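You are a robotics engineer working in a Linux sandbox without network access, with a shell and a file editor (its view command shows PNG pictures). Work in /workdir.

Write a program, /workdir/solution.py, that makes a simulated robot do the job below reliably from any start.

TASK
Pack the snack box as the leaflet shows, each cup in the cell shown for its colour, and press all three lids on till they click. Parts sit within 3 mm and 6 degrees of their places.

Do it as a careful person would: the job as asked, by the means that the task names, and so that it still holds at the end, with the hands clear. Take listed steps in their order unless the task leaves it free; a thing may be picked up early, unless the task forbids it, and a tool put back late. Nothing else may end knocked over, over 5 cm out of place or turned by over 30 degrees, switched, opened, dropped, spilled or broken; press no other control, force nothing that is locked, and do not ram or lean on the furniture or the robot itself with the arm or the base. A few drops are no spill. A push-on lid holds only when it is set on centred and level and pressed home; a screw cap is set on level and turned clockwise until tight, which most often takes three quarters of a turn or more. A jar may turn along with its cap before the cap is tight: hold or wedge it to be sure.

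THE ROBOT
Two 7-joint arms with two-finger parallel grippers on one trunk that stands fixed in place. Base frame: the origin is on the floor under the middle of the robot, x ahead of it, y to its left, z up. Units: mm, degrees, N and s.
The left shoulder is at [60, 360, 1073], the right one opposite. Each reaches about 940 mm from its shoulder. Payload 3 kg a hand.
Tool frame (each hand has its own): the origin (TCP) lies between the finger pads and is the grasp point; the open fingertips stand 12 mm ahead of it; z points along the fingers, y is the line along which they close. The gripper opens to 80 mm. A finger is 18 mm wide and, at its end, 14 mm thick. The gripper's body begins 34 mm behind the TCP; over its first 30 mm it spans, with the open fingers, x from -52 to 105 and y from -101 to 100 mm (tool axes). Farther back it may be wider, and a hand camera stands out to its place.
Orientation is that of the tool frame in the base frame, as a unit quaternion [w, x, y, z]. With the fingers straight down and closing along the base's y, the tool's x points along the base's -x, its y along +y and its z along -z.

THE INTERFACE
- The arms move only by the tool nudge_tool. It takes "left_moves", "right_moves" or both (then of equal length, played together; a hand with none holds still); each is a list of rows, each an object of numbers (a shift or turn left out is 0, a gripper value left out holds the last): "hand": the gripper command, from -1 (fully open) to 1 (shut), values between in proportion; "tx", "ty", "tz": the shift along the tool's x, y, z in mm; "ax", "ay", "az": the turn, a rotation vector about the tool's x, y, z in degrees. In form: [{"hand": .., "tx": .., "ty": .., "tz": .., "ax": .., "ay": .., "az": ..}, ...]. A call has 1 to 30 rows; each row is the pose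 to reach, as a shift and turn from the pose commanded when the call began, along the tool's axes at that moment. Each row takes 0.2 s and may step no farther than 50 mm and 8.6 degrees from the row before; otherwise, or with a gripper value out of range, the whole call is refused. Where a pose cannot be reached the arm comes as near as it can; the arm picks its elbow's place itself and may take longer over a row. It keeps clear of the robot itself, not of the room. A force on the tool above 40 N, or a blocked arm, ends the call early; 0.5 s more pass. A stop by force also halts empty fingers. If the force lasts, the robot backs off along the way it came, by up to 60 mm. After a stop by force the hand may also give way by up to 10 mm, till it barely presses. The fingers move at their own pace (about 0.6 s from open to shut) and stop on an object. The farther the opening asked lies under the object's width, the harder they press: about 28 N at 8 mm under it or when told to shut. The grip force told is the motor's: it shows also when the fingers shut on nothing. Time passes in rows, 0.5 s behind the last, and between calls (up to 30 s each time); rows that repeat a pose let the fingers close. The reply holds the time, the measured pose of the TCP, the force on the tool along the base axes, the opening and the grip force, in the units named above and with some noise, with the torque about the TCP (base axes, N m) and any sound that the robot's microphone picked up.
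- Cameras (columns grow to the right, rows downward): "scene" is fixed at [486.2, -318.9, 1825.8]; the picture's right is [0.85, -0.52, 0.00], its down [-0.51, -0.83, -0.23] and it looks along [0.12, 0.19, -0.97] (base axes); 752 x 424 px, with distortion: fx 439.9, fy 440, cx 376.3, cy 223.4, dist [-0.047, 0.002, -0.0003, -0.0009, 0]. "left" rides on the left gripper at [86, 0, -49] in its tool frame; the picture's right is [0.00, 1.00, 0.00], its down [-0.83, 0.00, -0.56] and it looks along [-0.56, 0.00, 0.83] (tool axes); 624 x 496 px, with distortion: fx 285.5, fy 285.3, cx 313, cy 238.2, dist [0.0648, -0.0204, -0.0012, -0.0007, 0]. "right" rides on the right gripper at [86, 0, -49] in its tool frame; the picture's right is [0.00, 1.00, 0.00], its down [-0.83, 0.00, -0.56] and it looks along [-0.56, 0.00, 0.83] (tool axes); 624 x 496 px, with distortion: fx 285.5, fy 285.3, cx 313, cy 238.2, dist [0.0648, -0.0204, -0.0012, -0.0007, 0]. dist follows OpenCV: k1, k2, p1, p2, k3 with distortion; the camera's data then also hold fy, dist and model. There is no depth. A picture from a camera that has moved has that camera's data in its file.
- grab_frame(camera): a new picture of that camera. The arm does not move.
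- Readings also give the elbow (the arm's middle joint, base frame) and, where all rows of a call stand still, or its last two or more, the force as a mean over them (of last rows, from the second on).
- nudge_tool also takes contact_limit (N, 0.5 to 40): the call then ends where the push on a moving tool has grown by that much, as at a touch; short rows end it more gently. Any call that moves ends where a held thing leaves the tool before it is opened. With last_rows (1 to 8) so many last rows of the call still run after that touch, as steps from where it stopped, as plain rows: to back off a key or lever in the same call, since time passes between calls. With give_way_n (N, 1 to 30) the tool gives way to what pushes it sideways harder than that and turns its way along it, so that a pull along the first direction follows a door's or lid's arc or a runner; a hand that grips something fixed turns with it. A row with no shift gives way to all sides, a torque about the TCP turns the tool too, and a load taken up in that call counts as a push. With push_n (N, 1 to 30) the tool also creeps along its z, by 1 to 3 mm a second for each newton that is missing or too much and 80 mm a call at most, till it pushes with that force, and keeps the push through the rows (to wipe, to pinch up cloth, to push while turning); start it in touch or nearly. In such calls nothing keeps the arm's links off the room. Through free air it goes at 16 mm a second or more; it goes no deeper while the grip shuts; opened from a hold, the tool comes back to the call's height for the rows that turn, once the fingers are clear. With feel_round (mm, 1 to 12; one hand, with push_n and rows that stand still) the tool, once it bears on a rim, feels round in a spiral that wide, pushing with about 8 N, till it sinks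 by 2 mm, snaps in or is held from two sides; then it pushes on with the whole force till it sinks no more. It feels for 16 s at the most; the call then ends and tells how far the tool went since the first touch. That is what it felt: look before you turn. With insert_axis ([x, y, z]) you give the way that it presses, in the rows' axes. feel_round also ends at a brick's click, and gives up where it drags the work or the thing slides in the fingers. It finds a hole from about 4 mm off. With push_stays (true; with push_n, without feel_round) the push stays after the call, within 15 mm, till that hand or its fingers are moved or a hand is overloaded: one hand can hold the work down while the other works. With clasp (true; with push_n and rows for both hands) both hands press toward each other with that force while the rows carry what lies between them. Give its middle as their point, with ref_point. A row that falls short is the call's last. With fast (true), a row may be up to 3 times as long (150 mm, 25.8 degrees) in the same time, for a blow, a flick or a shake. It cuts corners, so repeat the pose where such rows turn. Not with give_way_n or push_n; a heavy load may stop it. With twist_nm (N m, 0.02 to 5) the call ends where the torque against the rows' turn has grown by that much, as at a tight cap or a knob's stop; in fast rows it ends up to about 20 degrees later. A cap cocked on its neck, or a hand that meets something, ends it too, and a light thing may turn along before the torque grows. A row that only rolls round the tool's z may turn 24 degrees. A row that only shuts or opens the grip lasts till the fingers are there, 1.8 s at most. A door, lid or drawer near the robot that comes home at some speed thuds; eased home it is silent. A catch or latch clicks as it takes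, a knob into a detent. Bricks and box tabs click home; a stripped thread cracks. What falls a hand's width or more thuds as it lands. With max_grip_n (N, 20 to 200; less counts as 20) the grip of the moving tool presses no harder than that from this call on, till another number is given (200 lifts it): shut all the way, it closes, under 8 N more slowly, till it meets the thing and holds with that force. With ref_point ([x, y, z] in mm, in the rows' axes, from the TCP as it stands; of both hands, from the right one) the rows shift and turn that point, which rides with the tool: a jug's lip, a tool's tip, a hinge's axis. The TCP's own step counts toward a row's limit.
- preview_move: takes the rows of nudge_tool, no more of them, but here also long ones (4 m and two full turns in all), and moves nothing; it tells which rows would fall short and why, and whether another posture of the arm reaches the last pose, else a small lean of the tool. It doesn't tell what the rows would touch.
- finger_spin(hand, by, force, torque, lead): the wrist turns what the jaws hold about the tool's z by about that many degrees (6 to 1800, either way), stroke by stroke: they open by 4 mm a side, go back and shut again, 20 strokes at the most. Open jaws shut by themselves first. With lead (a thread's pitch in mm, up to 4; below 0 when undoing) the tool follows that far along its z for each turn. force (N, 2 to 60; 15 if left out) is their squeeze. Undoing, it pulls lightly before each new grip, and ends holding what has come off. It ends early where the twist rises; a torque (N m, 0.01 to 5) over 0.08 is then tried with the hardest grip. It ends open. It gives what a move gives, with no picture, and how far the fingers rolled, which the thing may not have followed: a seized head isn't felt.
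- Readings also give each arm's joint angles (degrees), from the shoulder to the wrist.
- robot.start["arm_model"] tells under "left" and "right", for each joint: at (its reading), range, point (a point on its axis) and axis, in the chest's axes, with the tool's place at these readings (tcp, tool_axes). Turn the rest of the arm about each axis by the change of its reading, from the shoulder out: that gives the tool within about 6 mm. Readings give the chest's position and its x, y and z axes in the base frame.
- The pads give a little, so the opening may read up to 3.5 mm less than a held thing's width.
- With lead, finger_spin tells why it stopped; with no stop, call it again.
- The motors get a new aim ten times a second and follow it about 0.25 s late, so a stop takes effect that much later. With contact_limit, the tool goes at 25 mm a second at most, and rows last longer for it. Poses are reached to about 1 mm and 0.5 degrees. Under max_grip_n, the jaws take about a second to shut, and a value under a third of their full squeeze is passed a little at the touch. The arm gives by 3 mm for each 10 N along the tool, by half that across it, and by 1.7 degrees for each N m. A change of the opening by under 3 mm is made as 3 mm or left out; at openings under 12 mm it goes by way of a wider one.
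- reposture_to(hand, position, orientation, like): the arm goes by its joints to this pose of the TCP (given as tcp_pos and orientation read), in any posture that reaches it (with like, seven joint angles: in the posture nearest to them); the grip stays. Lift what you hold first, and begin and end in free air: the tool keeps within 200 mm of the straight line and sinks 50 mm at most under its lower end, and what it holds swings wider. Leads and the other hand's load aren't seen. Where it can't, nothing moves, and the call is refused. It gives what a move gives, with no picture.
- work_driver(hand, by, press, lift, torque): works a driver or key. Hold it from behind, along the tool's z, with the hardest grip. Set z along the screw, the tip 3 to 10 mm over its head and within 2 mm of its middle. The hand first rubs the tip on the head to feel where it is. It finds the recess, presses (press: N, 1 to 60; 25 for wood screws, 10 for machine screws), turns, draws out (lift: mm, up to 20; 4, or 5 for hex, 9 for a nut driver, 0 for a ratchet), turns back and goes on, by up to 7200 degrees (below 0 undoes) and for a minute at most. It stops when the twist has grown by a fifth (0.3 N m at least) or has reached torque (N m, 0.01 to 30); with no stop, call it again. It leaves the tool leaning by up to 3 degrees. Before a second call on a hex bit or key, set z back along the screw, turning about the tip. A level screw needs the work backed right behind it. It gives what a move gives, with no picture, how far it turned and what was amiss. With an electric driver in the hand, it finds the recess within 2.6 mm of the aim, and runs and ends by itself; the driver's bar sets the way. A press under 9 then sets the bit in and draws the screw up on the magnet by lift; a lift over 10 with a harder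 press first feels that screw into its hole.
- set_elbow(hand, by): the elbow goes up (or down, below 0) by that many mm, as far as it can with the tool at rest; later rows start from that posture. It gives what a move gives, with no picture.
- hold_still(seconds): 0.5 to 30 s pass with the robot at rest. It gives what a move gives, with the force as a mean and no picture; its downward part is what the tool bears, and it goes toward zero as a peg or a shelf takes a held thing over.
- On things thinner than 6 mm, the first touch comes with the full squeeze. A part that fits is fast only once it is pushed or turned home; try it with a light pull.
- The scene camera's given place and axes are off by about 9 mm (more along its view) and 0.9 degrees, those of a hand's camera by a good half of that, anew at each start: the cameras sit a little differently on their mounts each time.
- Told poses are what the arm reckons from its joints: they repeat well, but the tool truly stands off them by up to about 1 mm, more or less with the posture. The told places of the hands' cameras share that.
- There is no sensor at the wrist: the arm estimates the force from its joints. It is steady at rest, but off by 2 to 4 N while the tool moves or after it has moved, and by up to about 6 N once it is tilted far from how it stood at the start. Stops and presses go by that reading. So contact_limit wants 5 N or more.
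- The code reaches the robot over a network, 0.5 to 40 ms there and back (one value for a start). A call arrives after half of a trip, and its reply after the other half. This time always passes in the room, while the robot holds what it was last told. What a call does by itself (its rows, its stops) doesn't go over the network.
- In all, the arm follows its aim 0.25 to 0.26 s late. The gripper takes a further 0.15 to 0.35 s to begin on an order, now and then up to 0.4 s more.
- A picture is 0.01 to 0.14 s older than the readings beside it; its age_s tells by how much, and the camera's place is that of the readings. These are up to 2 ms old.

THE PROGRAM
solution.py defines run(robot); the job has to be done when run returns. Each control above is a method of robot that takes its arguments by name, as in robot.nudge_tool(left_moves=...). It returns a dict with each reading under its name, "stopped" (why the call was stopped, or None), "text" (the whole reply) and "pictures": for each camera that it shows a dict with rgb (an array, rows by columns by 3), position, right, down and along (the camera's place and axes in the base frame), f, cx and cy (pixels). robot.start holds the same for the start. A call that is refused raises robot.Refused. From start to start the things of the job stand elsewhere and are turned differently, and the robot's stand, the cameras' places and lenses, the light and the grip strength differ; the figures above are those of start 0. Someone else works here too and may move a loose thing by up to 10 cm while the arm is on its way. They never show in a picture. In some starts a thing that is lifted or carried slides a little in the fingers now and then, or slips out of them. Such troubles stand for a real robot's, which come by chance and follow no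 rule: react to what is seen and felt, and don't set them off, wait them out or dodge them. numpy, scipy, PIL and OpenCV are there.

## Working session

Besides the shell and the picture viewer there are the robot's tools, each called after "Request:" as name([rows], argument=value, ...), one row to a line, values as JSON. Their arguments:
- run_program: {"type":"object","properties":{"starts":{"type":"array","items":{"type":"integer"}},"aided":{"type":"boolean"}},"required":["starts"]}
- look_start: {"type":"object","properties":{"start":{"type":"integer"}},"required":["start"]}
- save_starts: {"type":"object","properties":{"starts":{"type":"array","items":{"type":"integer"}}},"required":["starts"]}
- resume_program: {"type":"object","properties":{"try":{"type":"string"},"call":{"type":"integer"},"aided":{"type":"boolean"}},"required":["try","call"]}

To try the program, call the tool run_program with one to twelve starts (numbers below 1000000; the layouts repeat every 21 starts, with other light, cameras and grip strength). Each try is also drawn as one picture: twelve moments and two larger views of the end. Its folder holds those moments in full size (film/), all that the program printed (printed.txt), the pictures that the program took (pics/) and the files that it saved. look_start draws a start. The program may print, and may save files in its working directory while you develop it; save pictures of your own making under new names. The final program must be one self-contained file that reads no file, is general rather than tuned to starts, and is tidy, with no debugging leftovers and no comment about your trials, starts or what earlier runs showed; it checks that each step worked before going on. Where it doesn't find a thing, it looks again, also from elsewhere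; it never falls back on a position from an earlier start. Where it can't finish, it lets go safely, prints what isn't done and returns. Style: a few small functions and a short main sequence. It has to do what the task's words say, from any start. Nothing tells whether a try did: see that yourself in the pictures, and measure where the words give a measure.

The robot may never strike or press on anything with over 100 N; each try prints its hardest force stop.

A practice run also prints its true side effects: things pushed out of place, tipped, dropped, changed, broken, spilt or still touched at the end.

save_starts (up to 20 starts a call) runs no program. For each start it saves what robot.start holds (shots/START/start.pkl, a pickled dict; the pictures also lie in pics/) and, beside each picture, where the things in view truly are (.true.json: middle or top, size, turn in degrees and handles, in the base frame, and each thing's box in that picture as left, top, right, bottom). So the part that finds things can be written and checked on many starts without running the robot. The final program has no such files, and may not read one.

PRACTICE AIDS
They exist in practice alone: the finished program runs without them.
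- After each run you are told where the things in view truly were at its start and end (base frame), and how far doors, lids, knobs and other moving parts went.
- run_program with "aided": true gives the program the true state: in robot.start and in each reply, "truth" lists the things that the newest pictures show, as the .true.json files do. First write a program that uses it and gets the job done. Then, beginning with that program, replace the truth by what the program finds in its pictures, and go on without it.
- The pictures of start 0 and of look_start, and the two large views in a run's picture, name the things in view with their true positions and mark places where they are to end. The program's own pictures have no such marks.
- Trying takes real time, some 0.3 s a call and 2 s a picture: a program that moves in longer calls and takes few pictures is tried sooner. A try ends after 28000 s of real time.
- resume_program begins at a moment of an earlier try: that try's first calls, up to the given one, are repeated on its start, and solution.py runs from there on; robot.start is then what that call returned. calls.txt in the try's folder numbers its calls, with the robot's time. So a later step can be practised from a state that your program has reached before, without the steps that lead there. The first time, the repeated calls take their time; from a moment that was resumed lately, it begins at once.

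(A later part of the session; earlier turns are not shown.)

View /workdir/tmp/a.jpg

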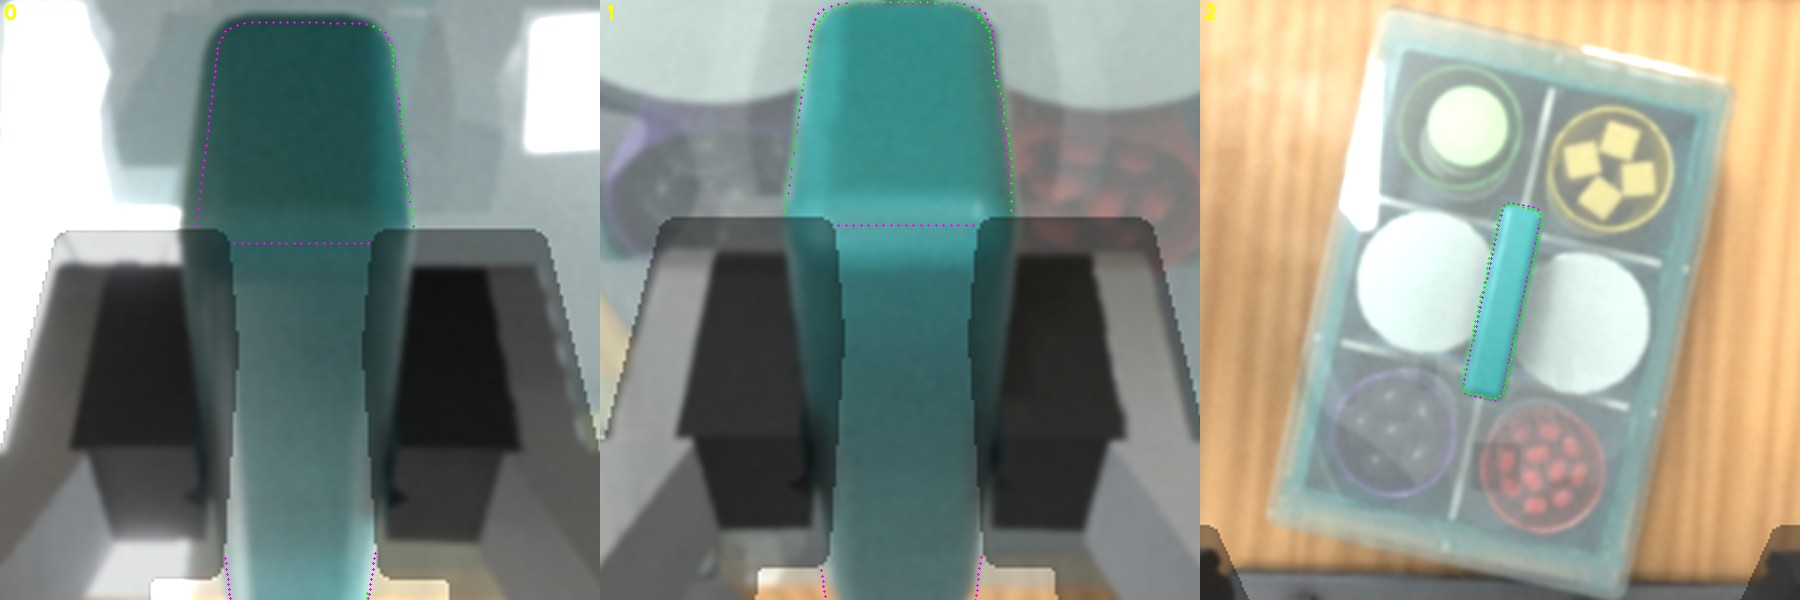

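```bash
cd /workdir && ls && cat mk.sh && cat src/1_parts.py && cat src/2_vision.py
```

```text
ba.py
base.py
boxdim.py
colstat.py
dev.py
dims.py
el.py
ex1.py
ex2.py
fk.py
inh.py
lg.py
meas.py
mk.sh
mont.py
mv.py
offl.py
pics
rel.py
runs
shots
solution.py
src
start0
t1.py
t2.py
tmp
vis0.py
cd /workdir; cat src/[1-9]*.py > solution.py; python3 -c "import runpy; runpy.run_path('solution.py')"
"""Pack the snack box in the leaflet's order, guided by the two hand cameras.

Poses are 4x4 matrices in mm. A part's origin is the middle of its foot, x its long side.
"""
from dataclasses import dataclass
from itertools import product

import cv2
import numpy as np
from numpy.linalg import inv, norm
from scipy.spatial.transform import Rotation


class Trouble(Exception):
    """A step did not work out."""


class Slip(Trouble):
    """A part left the fingers."""


# ---------------------------------------------------------------- geometry

def pose(shift=(0, 0, 0), turn=(0, 0, 0)):
    T = np.eye(4)
    T[:3, :3], T[:3, 3] = Rotation.from_rotvec(turn, degrees=True).as_matrix(), shift
    return T


def flat(x, y, z, yaw=0):
    return pose((x, y, z), (0, 0, yaw))


def down(point, yaw, pitch=0):
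    """Fingers down with the camera looking toward yaw; pitch raises the camera's side."""
    return flat(*point, yaw) @ pose(turn=(0, 180 + pitch, 0))


def raised(T, by):
    return pose((0, 0, by)) @ T


def apply(T, points):
    return np.asarray(points, float) @ T[:3, :3].T + T[:3, 3]


def screw(T):
    """Shift and rotation vector of a pose."""
    return np.r_[T[:3, 3], Rotation.from_matrix(T[:3, :3]).as_rotvec(degrees=True)]


def gap(A, B):
    """How far two poses lie apart, a degree counting as a millimetre."""
    return norm(screw(inv(A) @ B))


def heading(T):
    return np.degrees(np.arctan2(-T[0, 1], T[1, 1]))


def tilt(T):
    return np.degrees(np.arccos(min(1, abs(T[2, 2]))))


def wrap(angle, middle=0):
    return (angle - middle + 180) % 360 - 180 + middle


def slab(length, width, z0, z1, radius=0.0, x=0.0, y=0.0, taper=0.0):
    """Corners of a prism with rounded upright edges, its foot narrower by taper."""
    a = np.radians(np.add.outer([0, 90, 180, 270], np.linspace(0, 90, 2 + int(radius / 2.5))))
    hubs = np.array([[1, 1], [-1, 1], [-1, -1], [1, -1]]) * [length / 2 - radius, width / 2 - radius]
    rings = [(hubs[:, None] + [x, y] + r * np.dstack([np.cos(a), np.sin(a)])).reshape(-1, 2)
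             for r in (radius - taper, radius)]
    return np.vstack([np.c_[ring, np.full(len(ring), z)] for ring, z in zip(rings, (z0, z1))])


# ---------------------------------------------------------------- the parts

TABLE, TRAY = 740.0, 8.0
RIM, FLOOR, DECK = 54.0, 4.0, 24.0  # above the box's foot: its rim, its floor, the blocks' top

# hue, half the hue range, least saturation
COLOURS = {"teal": (174, 22, .3), "blue": (204, 20, .15), "red": (2, 13, .55),
           "orange": (23, 10, .6), "yellow": (45, 13, .58), "green": (98, 32, .28),
           "purple": (276, 40, .22), "wood": (31, 14, .24)}

# pieces: convex outlines; width and tips: what the jaws close on, and how high they end
@dataclass(frozen=True, eq=False)
class Kind:
    name: str
    colour: str
    pieces: list
    height: float
    width: float
    tips: float
    round: bool = False


def cup(name, colour):
    return Kind(name, colour, [slab(52, 52, 0, 43.6, 26, taper=3)], 44, 51, 33, True)


BOX = Kind("box", "teal", [slab(204, 138, 0, 53.2, 5), slab(213.8, 147.8, 40.2, 43.4)], 50, 3, 45.5)
SHORT = Kind("short divider", "white", [slab(130, 3, 0, 48)], 48, 3, 30)
LONG = Kind("long divider", "white", [slab(196, 3, 0, 27.5)], 27.5, 3, 11)
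BLOCK = Kind("cooling block", "blue", [slab(50, 58, 0, 18.3, 9, x) for x in (38, -38)]
             + [slab(60, 29.7, 0, 18.3)], 20, 30, 10)
OLIVE, CHEESE = cup("olive cup", "purple"), cup("cheese cup", "yellow")
CUCUMBER, PEPPER = cup("cucumber cup", "green"), cup("pepper cup", "red")
POT = cup("hummus pot", "orange")
DIP_LID = Kind("dip lid", "white", [slab(57.6, 57.6, 0, 11.5, 28.8)], 12, 58, 2, True)
LID = Kind("box lid", "teal", [slab(69.5, 14, 39, 58.3, 2.5)], 60, 14, 43)
LID_DOME = slab(213, 147, 0, 40, 5)


def hand_pieces(opening):
    """The fingers, the gripper's body and its camera as blocks in the tool frame."""
    fingers = [slab(wide, thick, z0, z1, y=side * (opening / 2 + out))
               for side in (1, -1)
               for wide, thick, z0, z1, out in ((18, 14, -7, 12, 7), (20, 14, -16, -7, 13),
                                                (21, 18, -36, -16, 17.5))]
    return fingers + [slab(64, 202, -90, -35), slab(104, 50, -90, -48),
                      slab(45, 50, -80, -34, x=83)]


# ---------------------------------------------------------------- seeing

class View:
    """An undistorted hand camera picture, with the hand's pose when it was taken."""

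    def __init__(self, picture, arm):
        self.arm, self.hand = arm, arm.pose
        self.K = np.array([[picture["f"], 0, picture["cx"]],
                           [0, picture.get("fy", picture["f"]), picture["cy"]], [0, 0, 1]])
        size = picture["rgb"].shape[1::-1]
        u, v = cv2.initUndistortRectifyMap(self.K, np.array(picture.get("dist", [0] * 5), float),
                                           None, self.K, size, cv2.CV_32FC1)
        rgb = cv2.remap(picture["rgb"].astype(np.float32) / 255, u, v, cv2.INTER_LINEAR)
        self.rgb = cv2.GaussianBlur(rgb, (0, 0), .7)
        self.open = ((u > 4) & (v > 4) & (u < size[0] - 5) & (v < size[1] - 5)).astype(np.float32)
        self.masks = {}
        self.hide(hand_pieces(arm.opening)[:-2], self.hand, 8 if arm.calibrated else 40)

    def project(self, points, mount=None):
        camera = self.hand @ (self.arm.mount if mount is None else mount)
        rays = (points - camera[:3, 3]) @ camera[:3, :3] @ self.K.T
        return rays[..., :2] / np.maximum(rays[..., 2:], 1)

    def hide(self, pieces, T, margin=8):
        """Leave out what these pieces cover."""
        for piece in pieces:
            hull = cv2.convexHull(np.clip(self.project(apply(T, piece)), -9e3, 9e3).astype(np.int32))
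            cv2.fillConvexPoly(self.open, hull, 0)
            cv2.polylines(self.open, [hull], True, 0, margin)

    def mask(self, colour):
        """How well each pixel matches a colour, from 0 to 1."""
        if colour not in self.masks:
            hue, sat, value = cv2.split(cv2.cvtColor(self.rgb, cv2.COLOR_RGB2HSV))
            if colour == "white":
                wood = value[self.mask("wood") > .9]
                level = np.median(wood if wood.size > 2000 else value)
                fits = np.clip((self.rgb.min(2) / level - .5) / .4, 0, 1) * np.clip(3.5 - 10 * sat, 0, 1)
            else:
                middle, span, least = COLOURS[colour]
                fits = (np.clip(3 - 3 * abs(wrap(hue - middle)) / span, 0, 1)
                        * np.clip((sat - least) / .12 + .5, 0, 1))
            self.masks[colour] = fits.astype(np.float32)
        return self.masks[colour]

    def overhead(self, colour, grid):
        """The colour's mask at these points of the room, NaN where they are not in sight."""
        pixels = self.project(grid)
        return np.where(sample(self.open, pixels) > .99, sample(self.mask(colour), pixels), np.nan)


def sample(image, pixels):
    return cv2.remap(image, np.clip(pixels, -9, 9e3).astype(np.float32), None, cv2.INTER_LINEAR)


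def border(view, pieces, T, mount):
    """Points round the pieces' picture, their normals, and a pixel's distance outside it."""
    points, normals, lines = [], [], []
    for piece in pieces:
        pixels = np.clip(view.project(apply(T, piece), mount), -900, 1500)
        a = cv2.convexHull(pixels.astype(np.float32), returnPoints=False)[:, 0]
        b = np.roll(a, -1)
        length = norm(pixels[b] - pixels[a], axis=1) + 1e-9
        out = (pixels[b] - pixels[a])[:, ::-1] * [1, -1] / length[:, None]
        count = (length / 2.5 + .8).astype(int)
        side = np.repeat(range(len(a)), count)
        part = ((np.arange(len(side)) - (count.cumsum() - count)[side] + .5) / count[side])[:, None]
        points.append(piece[a[side]] * (1 - part) + piece[b[side]] * part)
        normals.append(out[side])
        lines.append((out, (out * pixels[a]).sum(1)))

    def beyond(pixels):
        return np.min([(pixels @ out.T - offset).max(1) for out, offset in lines], axis=0)

    points, normals = np.vstack(points), np.vstack(normals)
    outer = beyond(view.project(apply(T, points), mount)) > -.1
    return points[outer], normals[outer], beyond


def outline(view, kind, T, reach=0, mount=None):
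    """Points where the part's colour may end: its silhouette and, as shaded sides lose their
    colour, the edge of its top. Sides too narrow to tell the two apart are left out."""
    points, normals, beyond = border(view, kind.pieces, T, mount)
    outer = np.ones(len(points), bool)
    pixels = view.project(apply(T, points), mount)
    keep = outer
    if kind is not BOX:
        top, top_normals, beyond_top = border(view, [p[len(p) // 2:] for p in kind.pieces], T, mount)
        top_pixels = view.project(apply(T, top), mount)
        side = np.r_[beyond_top(pixels), -beyond(top_pixels)]
        points, normals = np.vstack([points, top]), np.vstack([normals, top_normals])
        pixels, outer = np.vstack([pixels, top_pixels]), np.r_[outer, np.zeros(len(top), bool)]
        keep = (side > reach + 2) | outer & ((side < .7) | (reach == 0))
    if len(pixels):
        keep = keep & (sample(view.open, pixels[None])[0] > .99)
    return points[keep], pixels[keep], normals[keep], outer[keep]


def edge_offsets(view, colour, pixels, normals, reach):
    """How far out along each normal the colour ends; NaN where no such edge is near."""
    steps = np.arange(-reach - 3, reach + 3.1, .5)
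    line = pixels[:, None] + steps[:, None] * normals[:, None]
    rgb, inside = sample(view.rgb, line), sample(view.mask(colour), line)
    own = (rgb * inside[..., None] ** 2).sum((0, 1)) + 1e-6
    own, ground = own / norm(own), rgb[:, 12:] / (norm(rgb[:, 12:], axis=2, keepdims=True) + 1e-6)
    apart = own - (.6 if colour == "white" else .97) * (ground @ own)[..., None] * ground
    change = ((rgb[:, 4:-8] - rgb[:, 8:-4]) * apart).sum(2).clip(0)
    ends = np.maximum(inside[:, :-12], inside[:, 3:-9]) - np.minimum(inside[:, 12:], inside[:, 9:-3])
    ends *= sample(view.open, line)[:, 6:-6]
    steps, rows = steps[6:-6], np.arange(len(pixels))
    best = np.argmax(change * ends * np.exp(-.5 * (steps / reach) ** 2), axis=1).clip(1, len(steps) - 2)
    before, peak, after = (change[rows, best + k] for k in (-1, 0, 1))
    finer = np.clip((before - after) / np.minimum(2 * (before - 2 * peak + after), -1e-6), -1, 1)
    return np.where((ends[rows, best] > .25) & (peak > .004), steps[best] + finer / 2, np.nan)


def match(view, kind, T, reach, mount=None):
    """Outline points, their normals and the edge pixels found for them."""
    points, pixels, normals, _ = outline(view, kind, T, reach, mount)
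    if not len(points):
        return points, normals, pixels
    offsets = edge_offsets(view, kind.colour, pixels, normals, reach)
    found = np.isfinite(offsets)
    return points[found], normals[found], (pixels + offsets[:, None] * normals)[found]


def support(view, kind, T):
    """The share of a part's outline that the picture bears out."""
    _, pixels, normals, outer = outline(view, kind, T)
    if outer.sum() < 20:
        return 0.0
    return min(1, np.sum(abs(edge_offsets(view, kind.colour, pixels, normals, 3)) < 2) / outer.sum())


def align(kind, views, model, spread, reaches):
    """Parameters that put the outline on the edges; model maps them to (pose, camera mount)."""
    x, spread = np.zeros(len(spread)), np.array(spread, float) + 1e-4
    for reach in reaches:
        T, mount = model(x)
        matches = [match(view, kind, T, reach, mount) for view in views]

        def misfit(x):
            T, mount = model(x)
            return np.concatenate([((view.project(apply(T, points), mount) - edges) * normals).sum(1)
                                   for view, (points, normals, edges) in zip(views, matches)])

        r = misfit(x)
        J = np.array([(misfit(x + step) - r) * 100 for step in np.eye(len(x)) / 100]).T
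        move = np.zeros(len(x))
        for scale in (reach, reach / 2, reach / 3, reach / 3):
            weighted = J.T * .4 / (1 + ((r + J @ move) / scale) ** 2)
            move = -np.linalg.solve(weighted @ J + np.diag(spread ** -2), weighted @ r + x / spread ** 2)
        x = x + move
    return model(x)


def fit(kind, T, views, spread, reaches=(8, 5, 3, 2), about=None):
    """Refine a part's pose; spread is its freedom in shift and turn, in the frame about."""
    about = T if about is None else about
    rest = inv(about) @ T
    return align(kind, views, lambda x: (about @ pose(x[:3], x[3:]) @ rest, None), spread, reaches)[0]


LEVEL = (20, 20, .3, 0, 0, 10)


def settle(kind, T, views):
    """Refine the pose of a loose part, which may lean on a tray's edge."""
    if kind is BOX:
        return fit(kind, T, views, LEVEL, (16, 8, 5, 3, 2))
    lean = 1 if kind in (SHORT, LONG, LID) else 10
    return fit(kind, T, views, (10, 10, lean / 2, lean, lean, 0 if kind.round else 8), (10, 8, 5, 3, 2, 2))


def stencil(kind, yaw, cell):
    """Weights that respond to the border of a part's top seen from above."""
    half = int((max(norm(piece[:, :2], axis=1).max() for piece in kind.pieces) + 7) / cell)
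    top = np.zeros((2 * half + 1,) * 2, np.uint8)
    for piece in kind.pieces:
        corners = (apply(flat(0, 0, 0, yaw), piece)[:, :2] / cell + half) * 16
        cv2.fillConvexPoly(top, cv2.convexHull(corners.astype(np.int32)), 1, shift=4)
    band = cv2.getStructuringElement(cv2.MORPH_ELLIPSE, (7, 7))
    inner, outer = top - cv2.erode(top, band), cv2.dilate(top, band) - top
    return (inner / inner.sum() - outer / outer.sum()).astype(np.float32)


def table_grid(middle, radius, cell, z):
    x, y = np.meshgrid(*(np.arange(m - radius, m + radius, cell) for m in middle[:2]))
    return np.dstack([x, y, np.full(x.shape, z)])


def candidates(kind, views, middle, radius, foot):
    """Rough poses at which the pictures suggest a part of this kind."""
    cell = 3 if kind is BOX else 1.5
    grid = table_grid(middle, radius, cell, foot + kind.height)
    seen = np.array([view.overhead(kind.colour, grid) for view in views])
    top = (np.nansum(seen, 0) / np.isfinite(seen).sum(0).clip(1)).astype(np.float32)
    yaws = [0] if kind.round else np.arange(-90, 90, 2 if kind.width < 5 else 6)
    scores = np.array([cv2.filter2D(top, -1, stencil(kind, yaw, cell)) for yaw in yaws])
    score = scores.max(0)
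    for _ in range(8):
        at = np.unravel_index(score.argmax(), score.shape)
        if score[at] < .15:
            break
        yield flat(*grid[at][:2], foot, yaws[scores[:, at[0], at[1]].argmax()])
        score[norm(grid - grid[at], axis=2) < 25] = 0


def belief(kind, T, views):
    shares = [support(view, kind, T) for view in views if in_sight(view, kind, T)] or [0]
    return np.mean(shares) / 2 + max(shares) / 2


def detect(kinds, views, middle, radius, foot=TABLE + TRAY):
    """The parts of these kinds that the pictures show, as (kind, pose), the surest first."""
    found = [(kind, settle(kind, T, views))
             for kind in kinds for T in candidates(kind, views, middle, radius, foot)]
    found = [(belief(kind, T, views), kind, T) for kind, T in found if abs(T[2, 3] - foot) < 14]
    parts = []
    for share, kind, T in sorted(found, key=lambda item: -item[0]):
        if share > .62 and not any(covers(*part, T[:3, 3]) for part in parts):
            parts.append((kind, T))
    return parts


def in_sight(view, kind, T):
    corners = view.project(apply(T, np.vstack(kind.pieces)))
    return sample(view.open, corners[None]).mean() > .7


def covers(kind, T, point):
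    """Whether a point lies over the part or just beside it."""
    return np.all(abs(apply(inv(T), point)[:2]) < np.vstack(kind.pieces).max(0)[:2] + 15)
```

```bash
cd /workdir && cat src/3_arm.py && cat src/9_dev.py
```

```text
# ---------------------------------------------------------------- moving

ROW = ("tx", "ty", "tz", "ax", "ay", "az")
CLEAR = TABLE + 82  # all that stands on the table ends below this height
AIM = 34  # the camera looks across the fingers at this angle


class Arm:
    """One arm with its gripper and camera."""

    def __init__(self, robot, side):
        self.robot, self.side, self.sign = robot, side, 1 if side == "left" else -1
        self.read(robot.start)
        picture, camera = robot.start["pictures"][side], np.eye(4)
        camera[:3] = np.transpose([picture[key] for key in ("right", "down", "along", "position")])
        self.mount = pose(*screw(inv(self.pose) @ camera).reshape(2, 3))
        self.shoulder = np.add(robot.start["chest position"], robot.start["arm_model"][side]["point"][1])
        self.calibrated, self.clicked, self.load = False, False, None

    def read(self, reply):
        w, x, y, z = reply[f"{self.side}_orientation"]
        turn = Rotation.from_quat([x, y, z, w]).as_rotvec(degrees=True)
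        self.pose = pose(reply[f"{self.side}_tcp_pos"], turn)
        self.opening = reply[f"{self.side}_opening"]

    def send(self, rows, **options):
        """Play rows; True where they ended at a touch that was asked for."""
        reply = self.robot.nudge_tool(**{f"{self.side}_moves": rows}, **options)
        self.read(reply)
        self.clicked |= any(sound in str(reply.get("heard")) for sound in ("snap", "click"))
        stop = reply["stopped"]
        if self.load and self.opening < self.load.kind.width - 4 or stop and "left the tool" in stop:
            raise Slip(f"a part slipped out of the {self.side} hand")
        if stop and "as was asked" not in stop:
            raise Trouble(stop)
        return bool(stop)

    def yaw(self, T):
        """The hand's heading, counted so that the wrist never turns through its stop."""
        return wrap(heading(T), -65 * self.sign)

    def bearing(self, point):
        return np.degrees(np.arctan2(point[1] - self.shoulder[1], point[0] - self.shoulder[0]))

    def strain(self, T):
        """How far a pose lies beyond easy reach, in mm and degrees of the wrist."""
        along, out = T[:3, 2], T[:3, 3] - 207 * T[:3, 2] - self.shoulder
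        across = out - (out @ along) * along
        twist = self.yaw(T) - self.bearing(T[:3, 3]) + 45 * self.sign
        return max(0, norm(out - 88 * across / norm(across)) - 706) + max(0, abs(twist) - 152)

    def move(self, goal, pace=40, **options):
        """Go straight to a pose, pace mm to a row; True where a touch ended the move."""
        for _ in range(6):
            start, way = self.pose, goal[:3, 3] - self.pose[:3, 3]
            swing = self.yaw(goal) - self.yaw(start)
            lean = screw(inv(flat(0, 0, 0, swing) @ start) @ goal)[3:]
            count = 1 + int(max(norm(way) / pace, (abs(swing) + norm(lean)) / 8))
            rows = []
            for part in np.r_[1:count + 1, count][:30] / count:
                T = flat(0, 0, 0, swing * part) @ start @ pose(turn=lean * part)
                T[:3, 3] = start[:3, 3] + way * part
                rows.append(dict(zip(ROW, screw(inv(start) @ T).tolist())))
            if self.send(rows, **options):
                return True
            if count < 30:
                break
        return False

    def trim(self, goal):
        """Go to a pose nearby, as exactly as the arm can."""
        for _ in range(3):
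            if gap(self.pose, goal) < .5:
                break
            self.move(goal, 15)
        if gap(self.pose, goal) > 4:
            raise Trouble(f"the {self.side} arm falls short of a pose")

    def travel(self, goal, below=12, pace=40):
        """Go to a pose by a way on which what hangs below the hand clears the table's things."""
        here, low = self.pose, CLEAR + below
        near = norm(here[:2, 3] - goal[:2, 3]) < 25 and abs(self.yaw(here) - self.yaw(goal)) < 15
        way = [] if near else [raised(T, low - T[2, 3]) for T in (here, goal) if T[2, 3] < low - 2]
        for T in way + [goal]:
            self.move(T, pace)

    def grip(self, opening):
        self.load = None
        self.send([{"hand": float(np.clip(1 - opening / 40, -1, 1))}] * 3)

    def look(self):
        view = View(self.robot.grab_frame(camera=self.side)["pictures"][self.side], self)
        return view

    def aimed(self, point, yaw, slant, distance):
        """The pose from which the camera looks at a point, that far off the vertical."""
        T = down((0, 0, 0), yaw, AIM - slant)
        return pose(point - apply(T @ self.mount, (0, 0, distance))) @ T

    def vantage(self, point, distance, turns=(0, -60, -120, -170, 60), steepest=10):
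        """A steep view of a point that is in easy reach."""
        def cost(choice):
            T = self.aimed(point, *choice)
            return self.strain(T) + choice[1] + abs(self.yaw(T) - self.yaw(self.pose)) / 30

        return self.aimed(point, *min(((self.bearing(point) + turn * self.sign, slant,
                                        distance + max(0, slant - AIM) * 5)
                                       for turn in turns for slant in range(steepest, 65, 5)), key=cost))

    def look_from(self, T):
        if self.load:
            self.travel(T, self.load.below, 25)
            return self.look()
        if self.opening < 75:
            self.move(raised(self.pose, max(0, CLEAR + 12 - self.pose[2, 3])))
            self.grip(80)
        self.travel(T)
        return self.look()

    def park(self):
        self.travel(down((430, 420 * self.sign, TABLE + 230), 0))

# ---------------------------------------------------------------- practice-only logging
import pickle, sys, traceback, time
np.set_printoptions(linewidth=250, suppress=True, precision=1)
LOG, NOTES = [], []
def desc(T):
    return f"({T[0,3]:.1f},{T[1,3]:.1f},{T[2,3]:.1f}) y{heading(T):.1f} t{tilt(T):.1f}"
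def note(what, *a):
    if a and isinstance(a[0], Kind):
        kind, T, views = a[:3]
        s = f"{what} {kind.name} {desc(T)} sup {[round(float(support(v, kind, T)), 2) for v in views]}"
        if len(a) > 3: s += f" off {screw(inv(a[3]) @ T)}"
        truth = next((r['truth'] for n, k, r in LOG[::-1] if isinstance(r, dict) and 'truth' in r), None)
        if truth:
            truth = truth['things'] if isinstance(truth, dict) else truth
            mid = apply(T, (0, 0, 27 if kind is BOX else kind.height / 2))
            c = [t for t in truth if t['name'].endswith(kind.name)]
            if c:
                t = min(c, key=lambda t: norm(t['centre'] - mid))
                s += f" | true-est {t['centre'] - mid} y{t['yaw']} t{t['tilt']}"
        NOTES.append((what, kind.name, T, [(v.index, v.hand, v.arm.mount, v.gap) for v in views]))
        print(f"[{len(LOG)}] n{len(NOTES) - 1}", s)
    else:
        print(f"[{len(LOG)}]", what, *a)
_init = View.__init__
def _vinit(self, picture, arm):
    _init(self, picture, arm); self.index, self.gap = len(LOG) - 1, arm.opening
View.__init__ = _vinit
class Tap:
    def __init__(s, robot):
        s.robot, s.start, s.Refused = robot, robot.start, robot.Refused
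    def __getattr__(s, name):
        def call(**kw):
            r = getattr(s.robot, name)(**kw)
            LOG.append((name, kw, r))
            odd = [l for l in r['text'].split('\n') if not l.startswith(('t:', 'left_', 'right_', 'chest', 'taken', 'left joints', 'right joints'))]
            side = 'left' if 'left_moves' in kw else 'right'
            if odd or VERBOSE and name == 'nudge_tool' and (len(kw) > 1 or 'hand' in kw[side + '_moves'][0]):
                print(f"   [{len(LOG) - 1}] {side} t{r.get('t')}", {k: v for k, v in kw.items() if 'moves' not in k}, r.get(side + '_tcp_pos'), 'F', r.get(side + '_contact_force'), 'open', r.get(side + '_opening'), r.get(side + '_gripper_force'), ' / '.join(odd).replace(': the force on the tool changed by as much as was asked', ' TOUCH').split('; the commanded')[0][:230])
            return r
        return call
VERBOSE = False
_run = run
def run(robot):
    try:
        _run(Tap(robot))
    except Exception:
        traceback.print_exc(file=sys.stdout)
    pickle.dump((robot.start, LOG, NOTES), open('log.pkl', 'wb'))
    print('cpu', time.process_time(), '\n' + ' ' * 3000)
```

```bash
cd /workdir && cat src/4_job.py
```

```text
# ---------------------------------------------------------------- the table

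class Bench:
    """Both arms and what they have found out about the table."""

    def __init__(self, robot):
        self.left, self.right = self.arms = Arm(robot, "left"), Arm(robot, "right")
        self.box, self.loose, self.packed, self.views = None, [], [], []

    def use(self, arm):
        """Take the other arm out of this one's way."""
        other = self.left if arm is self.right else self.right
        if other.pose[1, 3] * other.sign < 380:
            other.park()
        return arm

    def arm_for(self, T):
        return self.use(self.left if T[1, 3] > self.box[1, 3] else self.right)

    def obstacles(self, but=None):
        """Points on the top edges of all things but the one at that pose."""
        things = self.loose + [(kind, self.box @ slot) for kind, slot in self.packed]
        return np.vstack([apply(T, top_edges(kind)) for kind, T in things
                          if but is None or gap(T, but) > 1] + [apply(self.box, top_edges(BOX))])

    def in_box(self, T):
        return np.all(abs(apply(inv(self.box), T[:3, 3])[:2]) < (112, 79))

    def forget(self, kind, T):
        self.loose = [(k, other) for k, other in self.loose
                      if k.colour != kind.colour or not covers(kind, T, other[:3, 3])]


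def top_edges(kind):
    rings = [piece[len(piece) // 2:] for piece in kind.pieces + [LID_DOME] * (kind is LID)]
    return np.vstack([np.linspace(a, b, 1 + int(norm(a - b) / 4), endpoint=False)
                      for ring in rings for a, b in zip(ring, np.roll(ring, 1, axis=0))])


def room(hand, opening, obstacles):
    """The least distance of the hand from the obstacles, negative where it would hit one."""
    points = apply(inv(hand), obstacles)
    return min(np.maximum(piece.min(0) - points, points - piece.max(0)).max(1).min()
               for piece in hand_pieces(opening))


def find_box(bench, arm):
    """Look for the box where it was last seen, then from farther away."""
    spots = [(650, 0, 380), (520, 0, 380), (780, 0, 380), (650, 150 * arm.sign, 380)]
    if bench.box is not None:
        spots.insert(0, (*bench.box[:2, 3], 230))
    for x, y, distance in spots:
        view = arm.look_from(arm.vantage(np.array([x, y, TABLE + 40]), distance))
        if bench.box is not None and arm.calibrated and track_box(bench, view):
            return view
        for _, T in detect([BOX], [view], (x, y), 350, TABLE):
            ahead = 90 if bench.box is None else heading(bench.box)
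            bench.box = T @ flat(0, 0, 0, 180 * (abs(wrap(heading(T) - ahead)) > 90))
            return view
    raise Trouble("the box is not to be seen")


def track_box(bench, view):
    T = fit(BOX, bench.box, [view], (3, 3, 0, 0, 0, 2))
    if support(view, BOX, T) > .55:
        bench.box = T
    return bench.box is T


def calibrate(bench, arm):
    """Find how the camera sits on the hand from several views of the box."""
    bench.use(arm)
    told = arm.mount
    for _ in range(3):
        find_box(bench, arm)
        middle = apply(bench.box, (0, 0, 40))
        aside = apply(flat(0, 0, 0, arm.bearing(middle)), (0, 130, 0))
        views = [arm.look_from(arm.vantage(middle + side * aside, distance, [turn], slant))
                 for turn, slant, distance, side in (
                     (60, 20, 210, 0), (0, 34, 300, 0), (0, 20, 250, 1), (0, 20, 250, -1),
                     (0, 4, 190, 0), (-60, 20, 210, 0), (-120, 14, 230, 0), (-170, 20, 210, 0))]
        box, arm.mount = align(
            BOX, views, lambda x: (flat(*bench.box[:2, 3], TABLE, heading(bench.box)) @ flat(*x[:4]),
                                   told @ pose(x[4:7], x[7:])),
            (15, 15, 1, 3, 6, 6, 12, 1, 1, 1), (30, 20, 12, 8, 5, 3, 2, 2))
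        note("calib", BOX, box, views)
        if min(support(view, BOX, box) for view in views) > .6:
            bench.box, arm.calibrated = box, True
            bench.views += views
            return
        arm.mount = told
    raise Trouble(f"the {arm.side} camera's pictures of the box do not agree")


LOOSE = (SHORT, LONG, BLOCK, OLIVE, CHEESE, CUCUMBER, PEPPER, POT, DIP_LID, LID)


def survey(bench, arm):
    """Look over this arm's side of the table and note the loose parts there."""
    bench.use(arm)
    x, y = bench.box[:2, 3] + (30, 290 * arm.sign)
    spots = [np.array([x + dx, y + dy * arm.sign, TABLE])
             for dx, dy in ((-130, -70), (-90, 90), (90, 70), (70, -70))]
    views = [arm.look_from(arm.vantage(spot, 330, [0])) for spot in spots]
    bench.views += views
    bench.loose = [(kind, T) for kind, T in bench.loose if (T[1, 3] - bench.box[1, 3]) * arm.sign < 0]
    for kind, T in detect(LOOSE, views, (x, y), 380):
        if not bench.in_box(T):
            bench.forget(kind, T)
            bench.loose.append((kind, T))
    note("loose", [(k.name, desc(T)) for k, T in bench.loose])


def locate(bench, kind):
    """The arm that is to fetch a part of this kind, its view of it and the part's pose."""
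    for attempt in range(2):
        guesses = [T for k, T in bench.loose if k is kind]
        for guess in sorted(guesses, key=lambda T: norm(T[:2, 3] - bench.box[:2, 3])):
            arm = bench.arm_for(guess)
            view = arm.look_from(arm.vantage(apply(guess, (0, 0, kind.height)), 200))
            bench.forget(kind, guess)
            found = [T for k, T in detect([k for k in LOOSE if k.colour == kind.colour], [view], guess[:2, 3], 200)
                     if k is kind and not bench.in_box(T)]
            if found:
                T = min(found, key=lambda T: norm(T[:2, 3] - guess[:2, 3]))
                bench.forget(kind, T)
                bench.loose.append((kind, T))
                return arm, view, T
        for arm in bench.arms:
            survey(bench, arm)
    raise Lost(f"no {kind.name} is to be seen")


class Lost(Trouble):
    pass


# ---------------------------------------------------------------- making the box reachable

def overreach(bench, box):
    """How far the box's cells lie beyond the reach of upright hands."""
    cells = apply(box, list(product((-67, 67), (-34, 34), [0])))
    return max(0, max(norm((cells - arm.shoulder)[:, :2], axis=1).max() for arm in bench.arms) - 775)


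def free_place(bench):
    """The nearest pose of the box, on bare table, at which both arms reach all its cells."""
    grid = table_grid(bench.box[:2, 3], 450, 5, TABLE)
    seen = np.nan_to_num([view.overhead("wood", grid) for view in bench.views]).max(0)
    under_box = np.all(abs(apply(inv(bench.box), grid)[..., :2]) < (122, 89), axis=2)
    taken = cv2.medianBlur(((seen < .5) & ~under_box).astype(np.float32), 3)
    foot = np.array(list(product(np.linspace(-116, 116, 30), np.linspace(-83, 83, 22), [0])))

    def cost(step):
        stages = [pose((step[0] * part, step[1] * part, 0)) @ bench.box @ flat(0, 0, 0, step[2] * part)
                  for part in (.5, 1)]
        blocked = sum(sample(taken, (apply(T, foot) - grid[0, 0])[None, :, :2] / 5).sum() for T in stages)
        return overreach(bench, stages[1]) + 1.5 * blocked + .15 * norm(step[:2]) + .4 * abs(step[2])

    x, y, turn = min(product(range(-250, 30, 10), range(-120, 121, 10), (-24, -12, 0, 12, 24)), key=cost)
    return pose((x, y, 0)) @ bench.box @ flat(0, 0, 0, turn)


def bring_box(bench):
    """Slide a box that stands too far away nearer, holding it by its wall."""
    goal = free_place(bench)
    note("bring", desc(bench.box), overreach(bench, bench.box), desc(goal), overreach(bench, goal))
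    if overreach(bench, bench.box) - overreach(bench, goal) < 8:
        return
    holds = [down((x, y, BOX.tips + 12), yaw + flip) for flip in (0, 180)
             for x, y, yaw in ((0, 67.5, 0), (0, -67.5, 0), (100.5, 30, 90), (-100.5, -30, 90),
                               (100.5, -30, 90), (-100.5, 30, 90))]

    def cost(choice):
        arm, grasp = choice
        return sum(10 * arm.strain(raised(T @ grasp, 30)) + abs(arm.yaw(T @ grasp)) / 30
                   + (T @ grasp)[0, 3] / 30 + abs(grasp[0, 3]) / 30 for T in (bench.box, goal))

    arm, grasp = min(product(bench.arms, holds), key=cost)
    find_box(bench, bench.use(arm))
    arm.travel(raised(bench.box @ grasp, 30))
    arm.grip(24)
    track_box(bench, arm.look())
    if not arm.move(bench.box @ grasp, 6, contact_limit=7):
        arm.grip(0)
        arm.move(raised(goal @ grasp, .5), 10, contact_limit=12)
        bench.box = flat(*(arm.pose @ inv(grasp))[:2, 3], bench.box[2, 3], heading(arm.pose @ inv(grasp)))
        arm.grip(24)
    arm.move(raised(arm.pose, 40))
    note("box", BOX, bench.box, [find_box(bench, arm)], goal)


# ---------------------------------------------------------------- picking and placing

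@dataclass
class Load:
    """A part in the fingers: its pose in the tool frame, as gripped and as the camera saw it."""
    kind: Kind
    held: np.ndarray
    seen: np.ndarray

    @property
    def below(self):
        return self.held[2, 3] + 5


def upright(T):
    return T if tilt(T) > 4 else flat(*T[:3, 3], heading(T))


def hold(kind, pitch=0):
    """The hand's pose on a part that it holds."""
    a = np.radians(pitch)
    return down((-16 * (kind is LONG), 0, kind.tips + 12 * np.cos(a) + 9 * abs(np.sin(a))), 0, pitch)


def plan_drop(bench, arm, kind, held, slot):
    """What the best turn of the part in its place costs, and the place so turned."""
    def cost(T):
        hand = bench.box @ T @ inv(held)
        return 3 * arm.strain(raised(hand, 50)) + abs(wrap(arm.yaw(hand) - arm.bearing(hand[:3, 3]))) / 30

    best = min((slot @ flat(0, 0, 0, turn) for turn in ((45, 135, 225, 315) if kind.round else (0, 180))), key=cost)
    return cost(best), best


def plan_grasp(bench, arm, kind, T, slot):
    """The turn of the part's frame and the hold that leave the hand most room."""
    obstacles, T = bench.obstacles(but=T), upright(T)

    def cost(choice):
        turn, pitch = choice
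        hand = T @ flat(0, 0, 0, turn) @ hold(kind, pitch)
        return (3 * arm.strain(raised(hand, 25)) + 3 * arm.strain(hand) + .3 * abs(pitch)
                + 3 * max(0, 6 - room(hand, kind.width + 16, obstacles))
                + plan_drop(bench, arm, kind, inv(hold(kind, pitch)), slot)[0]
                + 15 * abs(hand[2, 1]) + 15 * max(0, -hand[2, 0]) + abs(arm.yaw(hand)) / 90)

    turn, pitch = min(product(range(0, 360, 15 if kind.round else 180),
                              (0, 10, 20, 30, 38) if kind.round else (0, 10, 20)), key=cost)
    return flat(0, 0, 0, turn), hold(kind, pitch)


def in_hand(arm, view, kind, held):
    """The part's pose in the tool frame as the camera shows it, or None."""
    spread = (4, .7, 4, 2, 8, 0) if kind.round else (3, .4, 3, .4, 3, .4)
    T = fit(kind, arm.pose @ held, [view], spread, (20, 12, 8, 5, 3, 2, 2), about=arm.pose)
    note("held", kind, T, [view], arm.pose @ held)
    return inv(arm.pose) @ T


def pick(bench, kind, slot):
    """Take a part of this kind; gives the arm that holds it."""
    arm, first, T = locate(bench, kind)
    turn, grasp = plan_grasp(bench, arm, kind, T, slot)
    arm.travel(raised(upright(T) @ turn @ grasp, 55))
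    second = arm.look()
    T = settle(kind, T, [first, second])
    note("pick", kind, T, [first, second])
    if min(support(view, kind, T) for view in (first, second)) < .55:
        raise Trouble(f"the {kind.name} is no longer where it was")
    goal = upright(T) @ turn @ grasp
    arm.grip(kind.width + 16)
    arm.trim(raised(goal, 24))
    if arm.move(goal, 6, contact_limit=7):
        raise Trouble(f"the fingers met something at the {kind.name}")
    arm.trim(goal)
    held = inv(grasp) @ pose((screw(inv(goal) @ arm.pose) * (1, 0, 1, 0, 0, 0))[:3])
    arm.grip(kind.width - 9)
    if abs(arm.opening - kind.width) > 4:
        raise Trouble(f"the fingers missed the {kind.name}")
    bench.forget(kind, T)
    arm.load = Load(kind, inv(grasp), in_hand(arm, arm.look(), kind, inv(grasp)))
    return arm


def place(bench, arm, slot, drop):
    kind, load = arm.load.kind, arm.load
    slot = plan_drop(bench, arm, kind, load.held, slot)[1]
    hover = (RIM + 22 if kind.round or kind is LID else RIM + 10) - slot[2, 3]
    arm.travel(raised(bench.box @ slot @ inv(load.held), hover), load.below, 25)
    view = arm.look()
    slide = in_hand(arm, view, kind, load.seen) @ inv(load.seen)
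    note("slide", screw(slide))
    held = slide @ load.held
    view.hide(kind.pieces, arm.pose @ held)
    track_box(bench, view)
    note("box", BOX, bench.box, [view])
    goal = bench.box @ slot @ inv(held)
    arm.trim(raised(goal, hover - 5))
    arm.move(raised(goal, drop), 5, contact_limit=7)
    note("short by", arm.pose[2, 3] - goal[2, 3], arm.pose[:2, 3] - goal[:2, 3])
    arm.look()
    arm.grip(kind.width + (6 if kind is BLOCK else 9))
    arm.move(raised(arm.pose, 45), 15)


def press(bench, arm, kind, slot):
    top = apply(bench.box @ slot, (0, 0, kind.height + 12))
    T = down(top, heading(arm.pose))
    arm.grip(0)
    arm.trim(raised(T, 14))
    arm.clicked = False
    arm.move(raised(T, -4), 1, contact_limit=5)
    for force in (8, 11, 14, 18, 23, 30):
        note("press", force, arm.clicked, arm.pose[2, 3] - T[2, 3])
        if not arm.clicked:
            arm.send([{}] * 6, push_n=force)
    arm.move(raised(T, 30), 15)


def check(bench, arm, kind, slot):
    view = arm.look_from(arm.vantage(apply(bench.box @ slot, (0, 0, kind.height)), 200, steepest=0))
    if not track_box(bench, view) and kind is not LID:
        view = find_box(bench, arm)
    note("box", BOX, bench.box, [view])
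    T = fit(kind, bench.box @ slot, [view], (3, 3, .5, .5, .5, 3), (8, 5, 3, 2))
    note("after", kind, T, [view], bench.box @ slot)


def pack(bench, kind, slot, drop):
    for attempt in range(4):
        try:
            arm = pick(bench, kind, slot)
            place(bench, arm, slot, drop)
            if kind in (DIP_LID, LID):
                press(bench, arm, kind, slot)
            bench.packed.append((kind, slot))
            return check(bench, arm, kind, slot)
        except Lost as trouble:
            print("LOST", trouble)
            return
        except Trouble as trouble:
            print("TROUBLE", kind.name, trouble)
            for arm in bench.arms:
                if isinstance(trouble, Slip) and arm.load:
                    bench.loose.append((kind, flat(*arm.pose[:2, 3], TABLE + TRAY)))
                    arm.load = None
                    arm.look()
                elif arm.opening < 75:
                    arm.grip(min(80, arm.opening + 9))
                if arm.pose[2, 3] < CLEAR + 30:
                    arm.move(raised(arm.pose, 50))


STEPS = ([(SHORT, flat(x, 0, FLOOR, 90), 1) for x in (33, -33)]
         + [(BLOCK, flat(x, 0, FLOOR, 90), drop) for x, drop in ((-66.3, 42), (0, 24), (66.3, 42))]
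         + [(LONG, flat(0, 0, DECK), 1)]
         + [(kind, flat(x, y, DECK), 1) for kind, x, y in (
             (OLIVE, -66.3, 33.3), (CHEESE, 66.3, -33.3), (CUCUMBER, 66.3, 33.3), (PEPPER, -66.3, -33.3),
             (POT, 0, 33.3), (POT, 0, -33.3))]
         + [(DIP_LID, flat(0, y, DECK + 36), 2) for y in (33.3, -33.3)]
         + [(LID, flat(0, 0, 45), 2)])


def run(robot):
    bench = Bench(robot)
    for arm in bench.arms:
        calibrate(bench, arm)
        survey(bench, arm)
    bring_box(bench)
    for step in STEPS:
        pack(bench, *step)
    for arm in bench.arms:
        arm.park()
```

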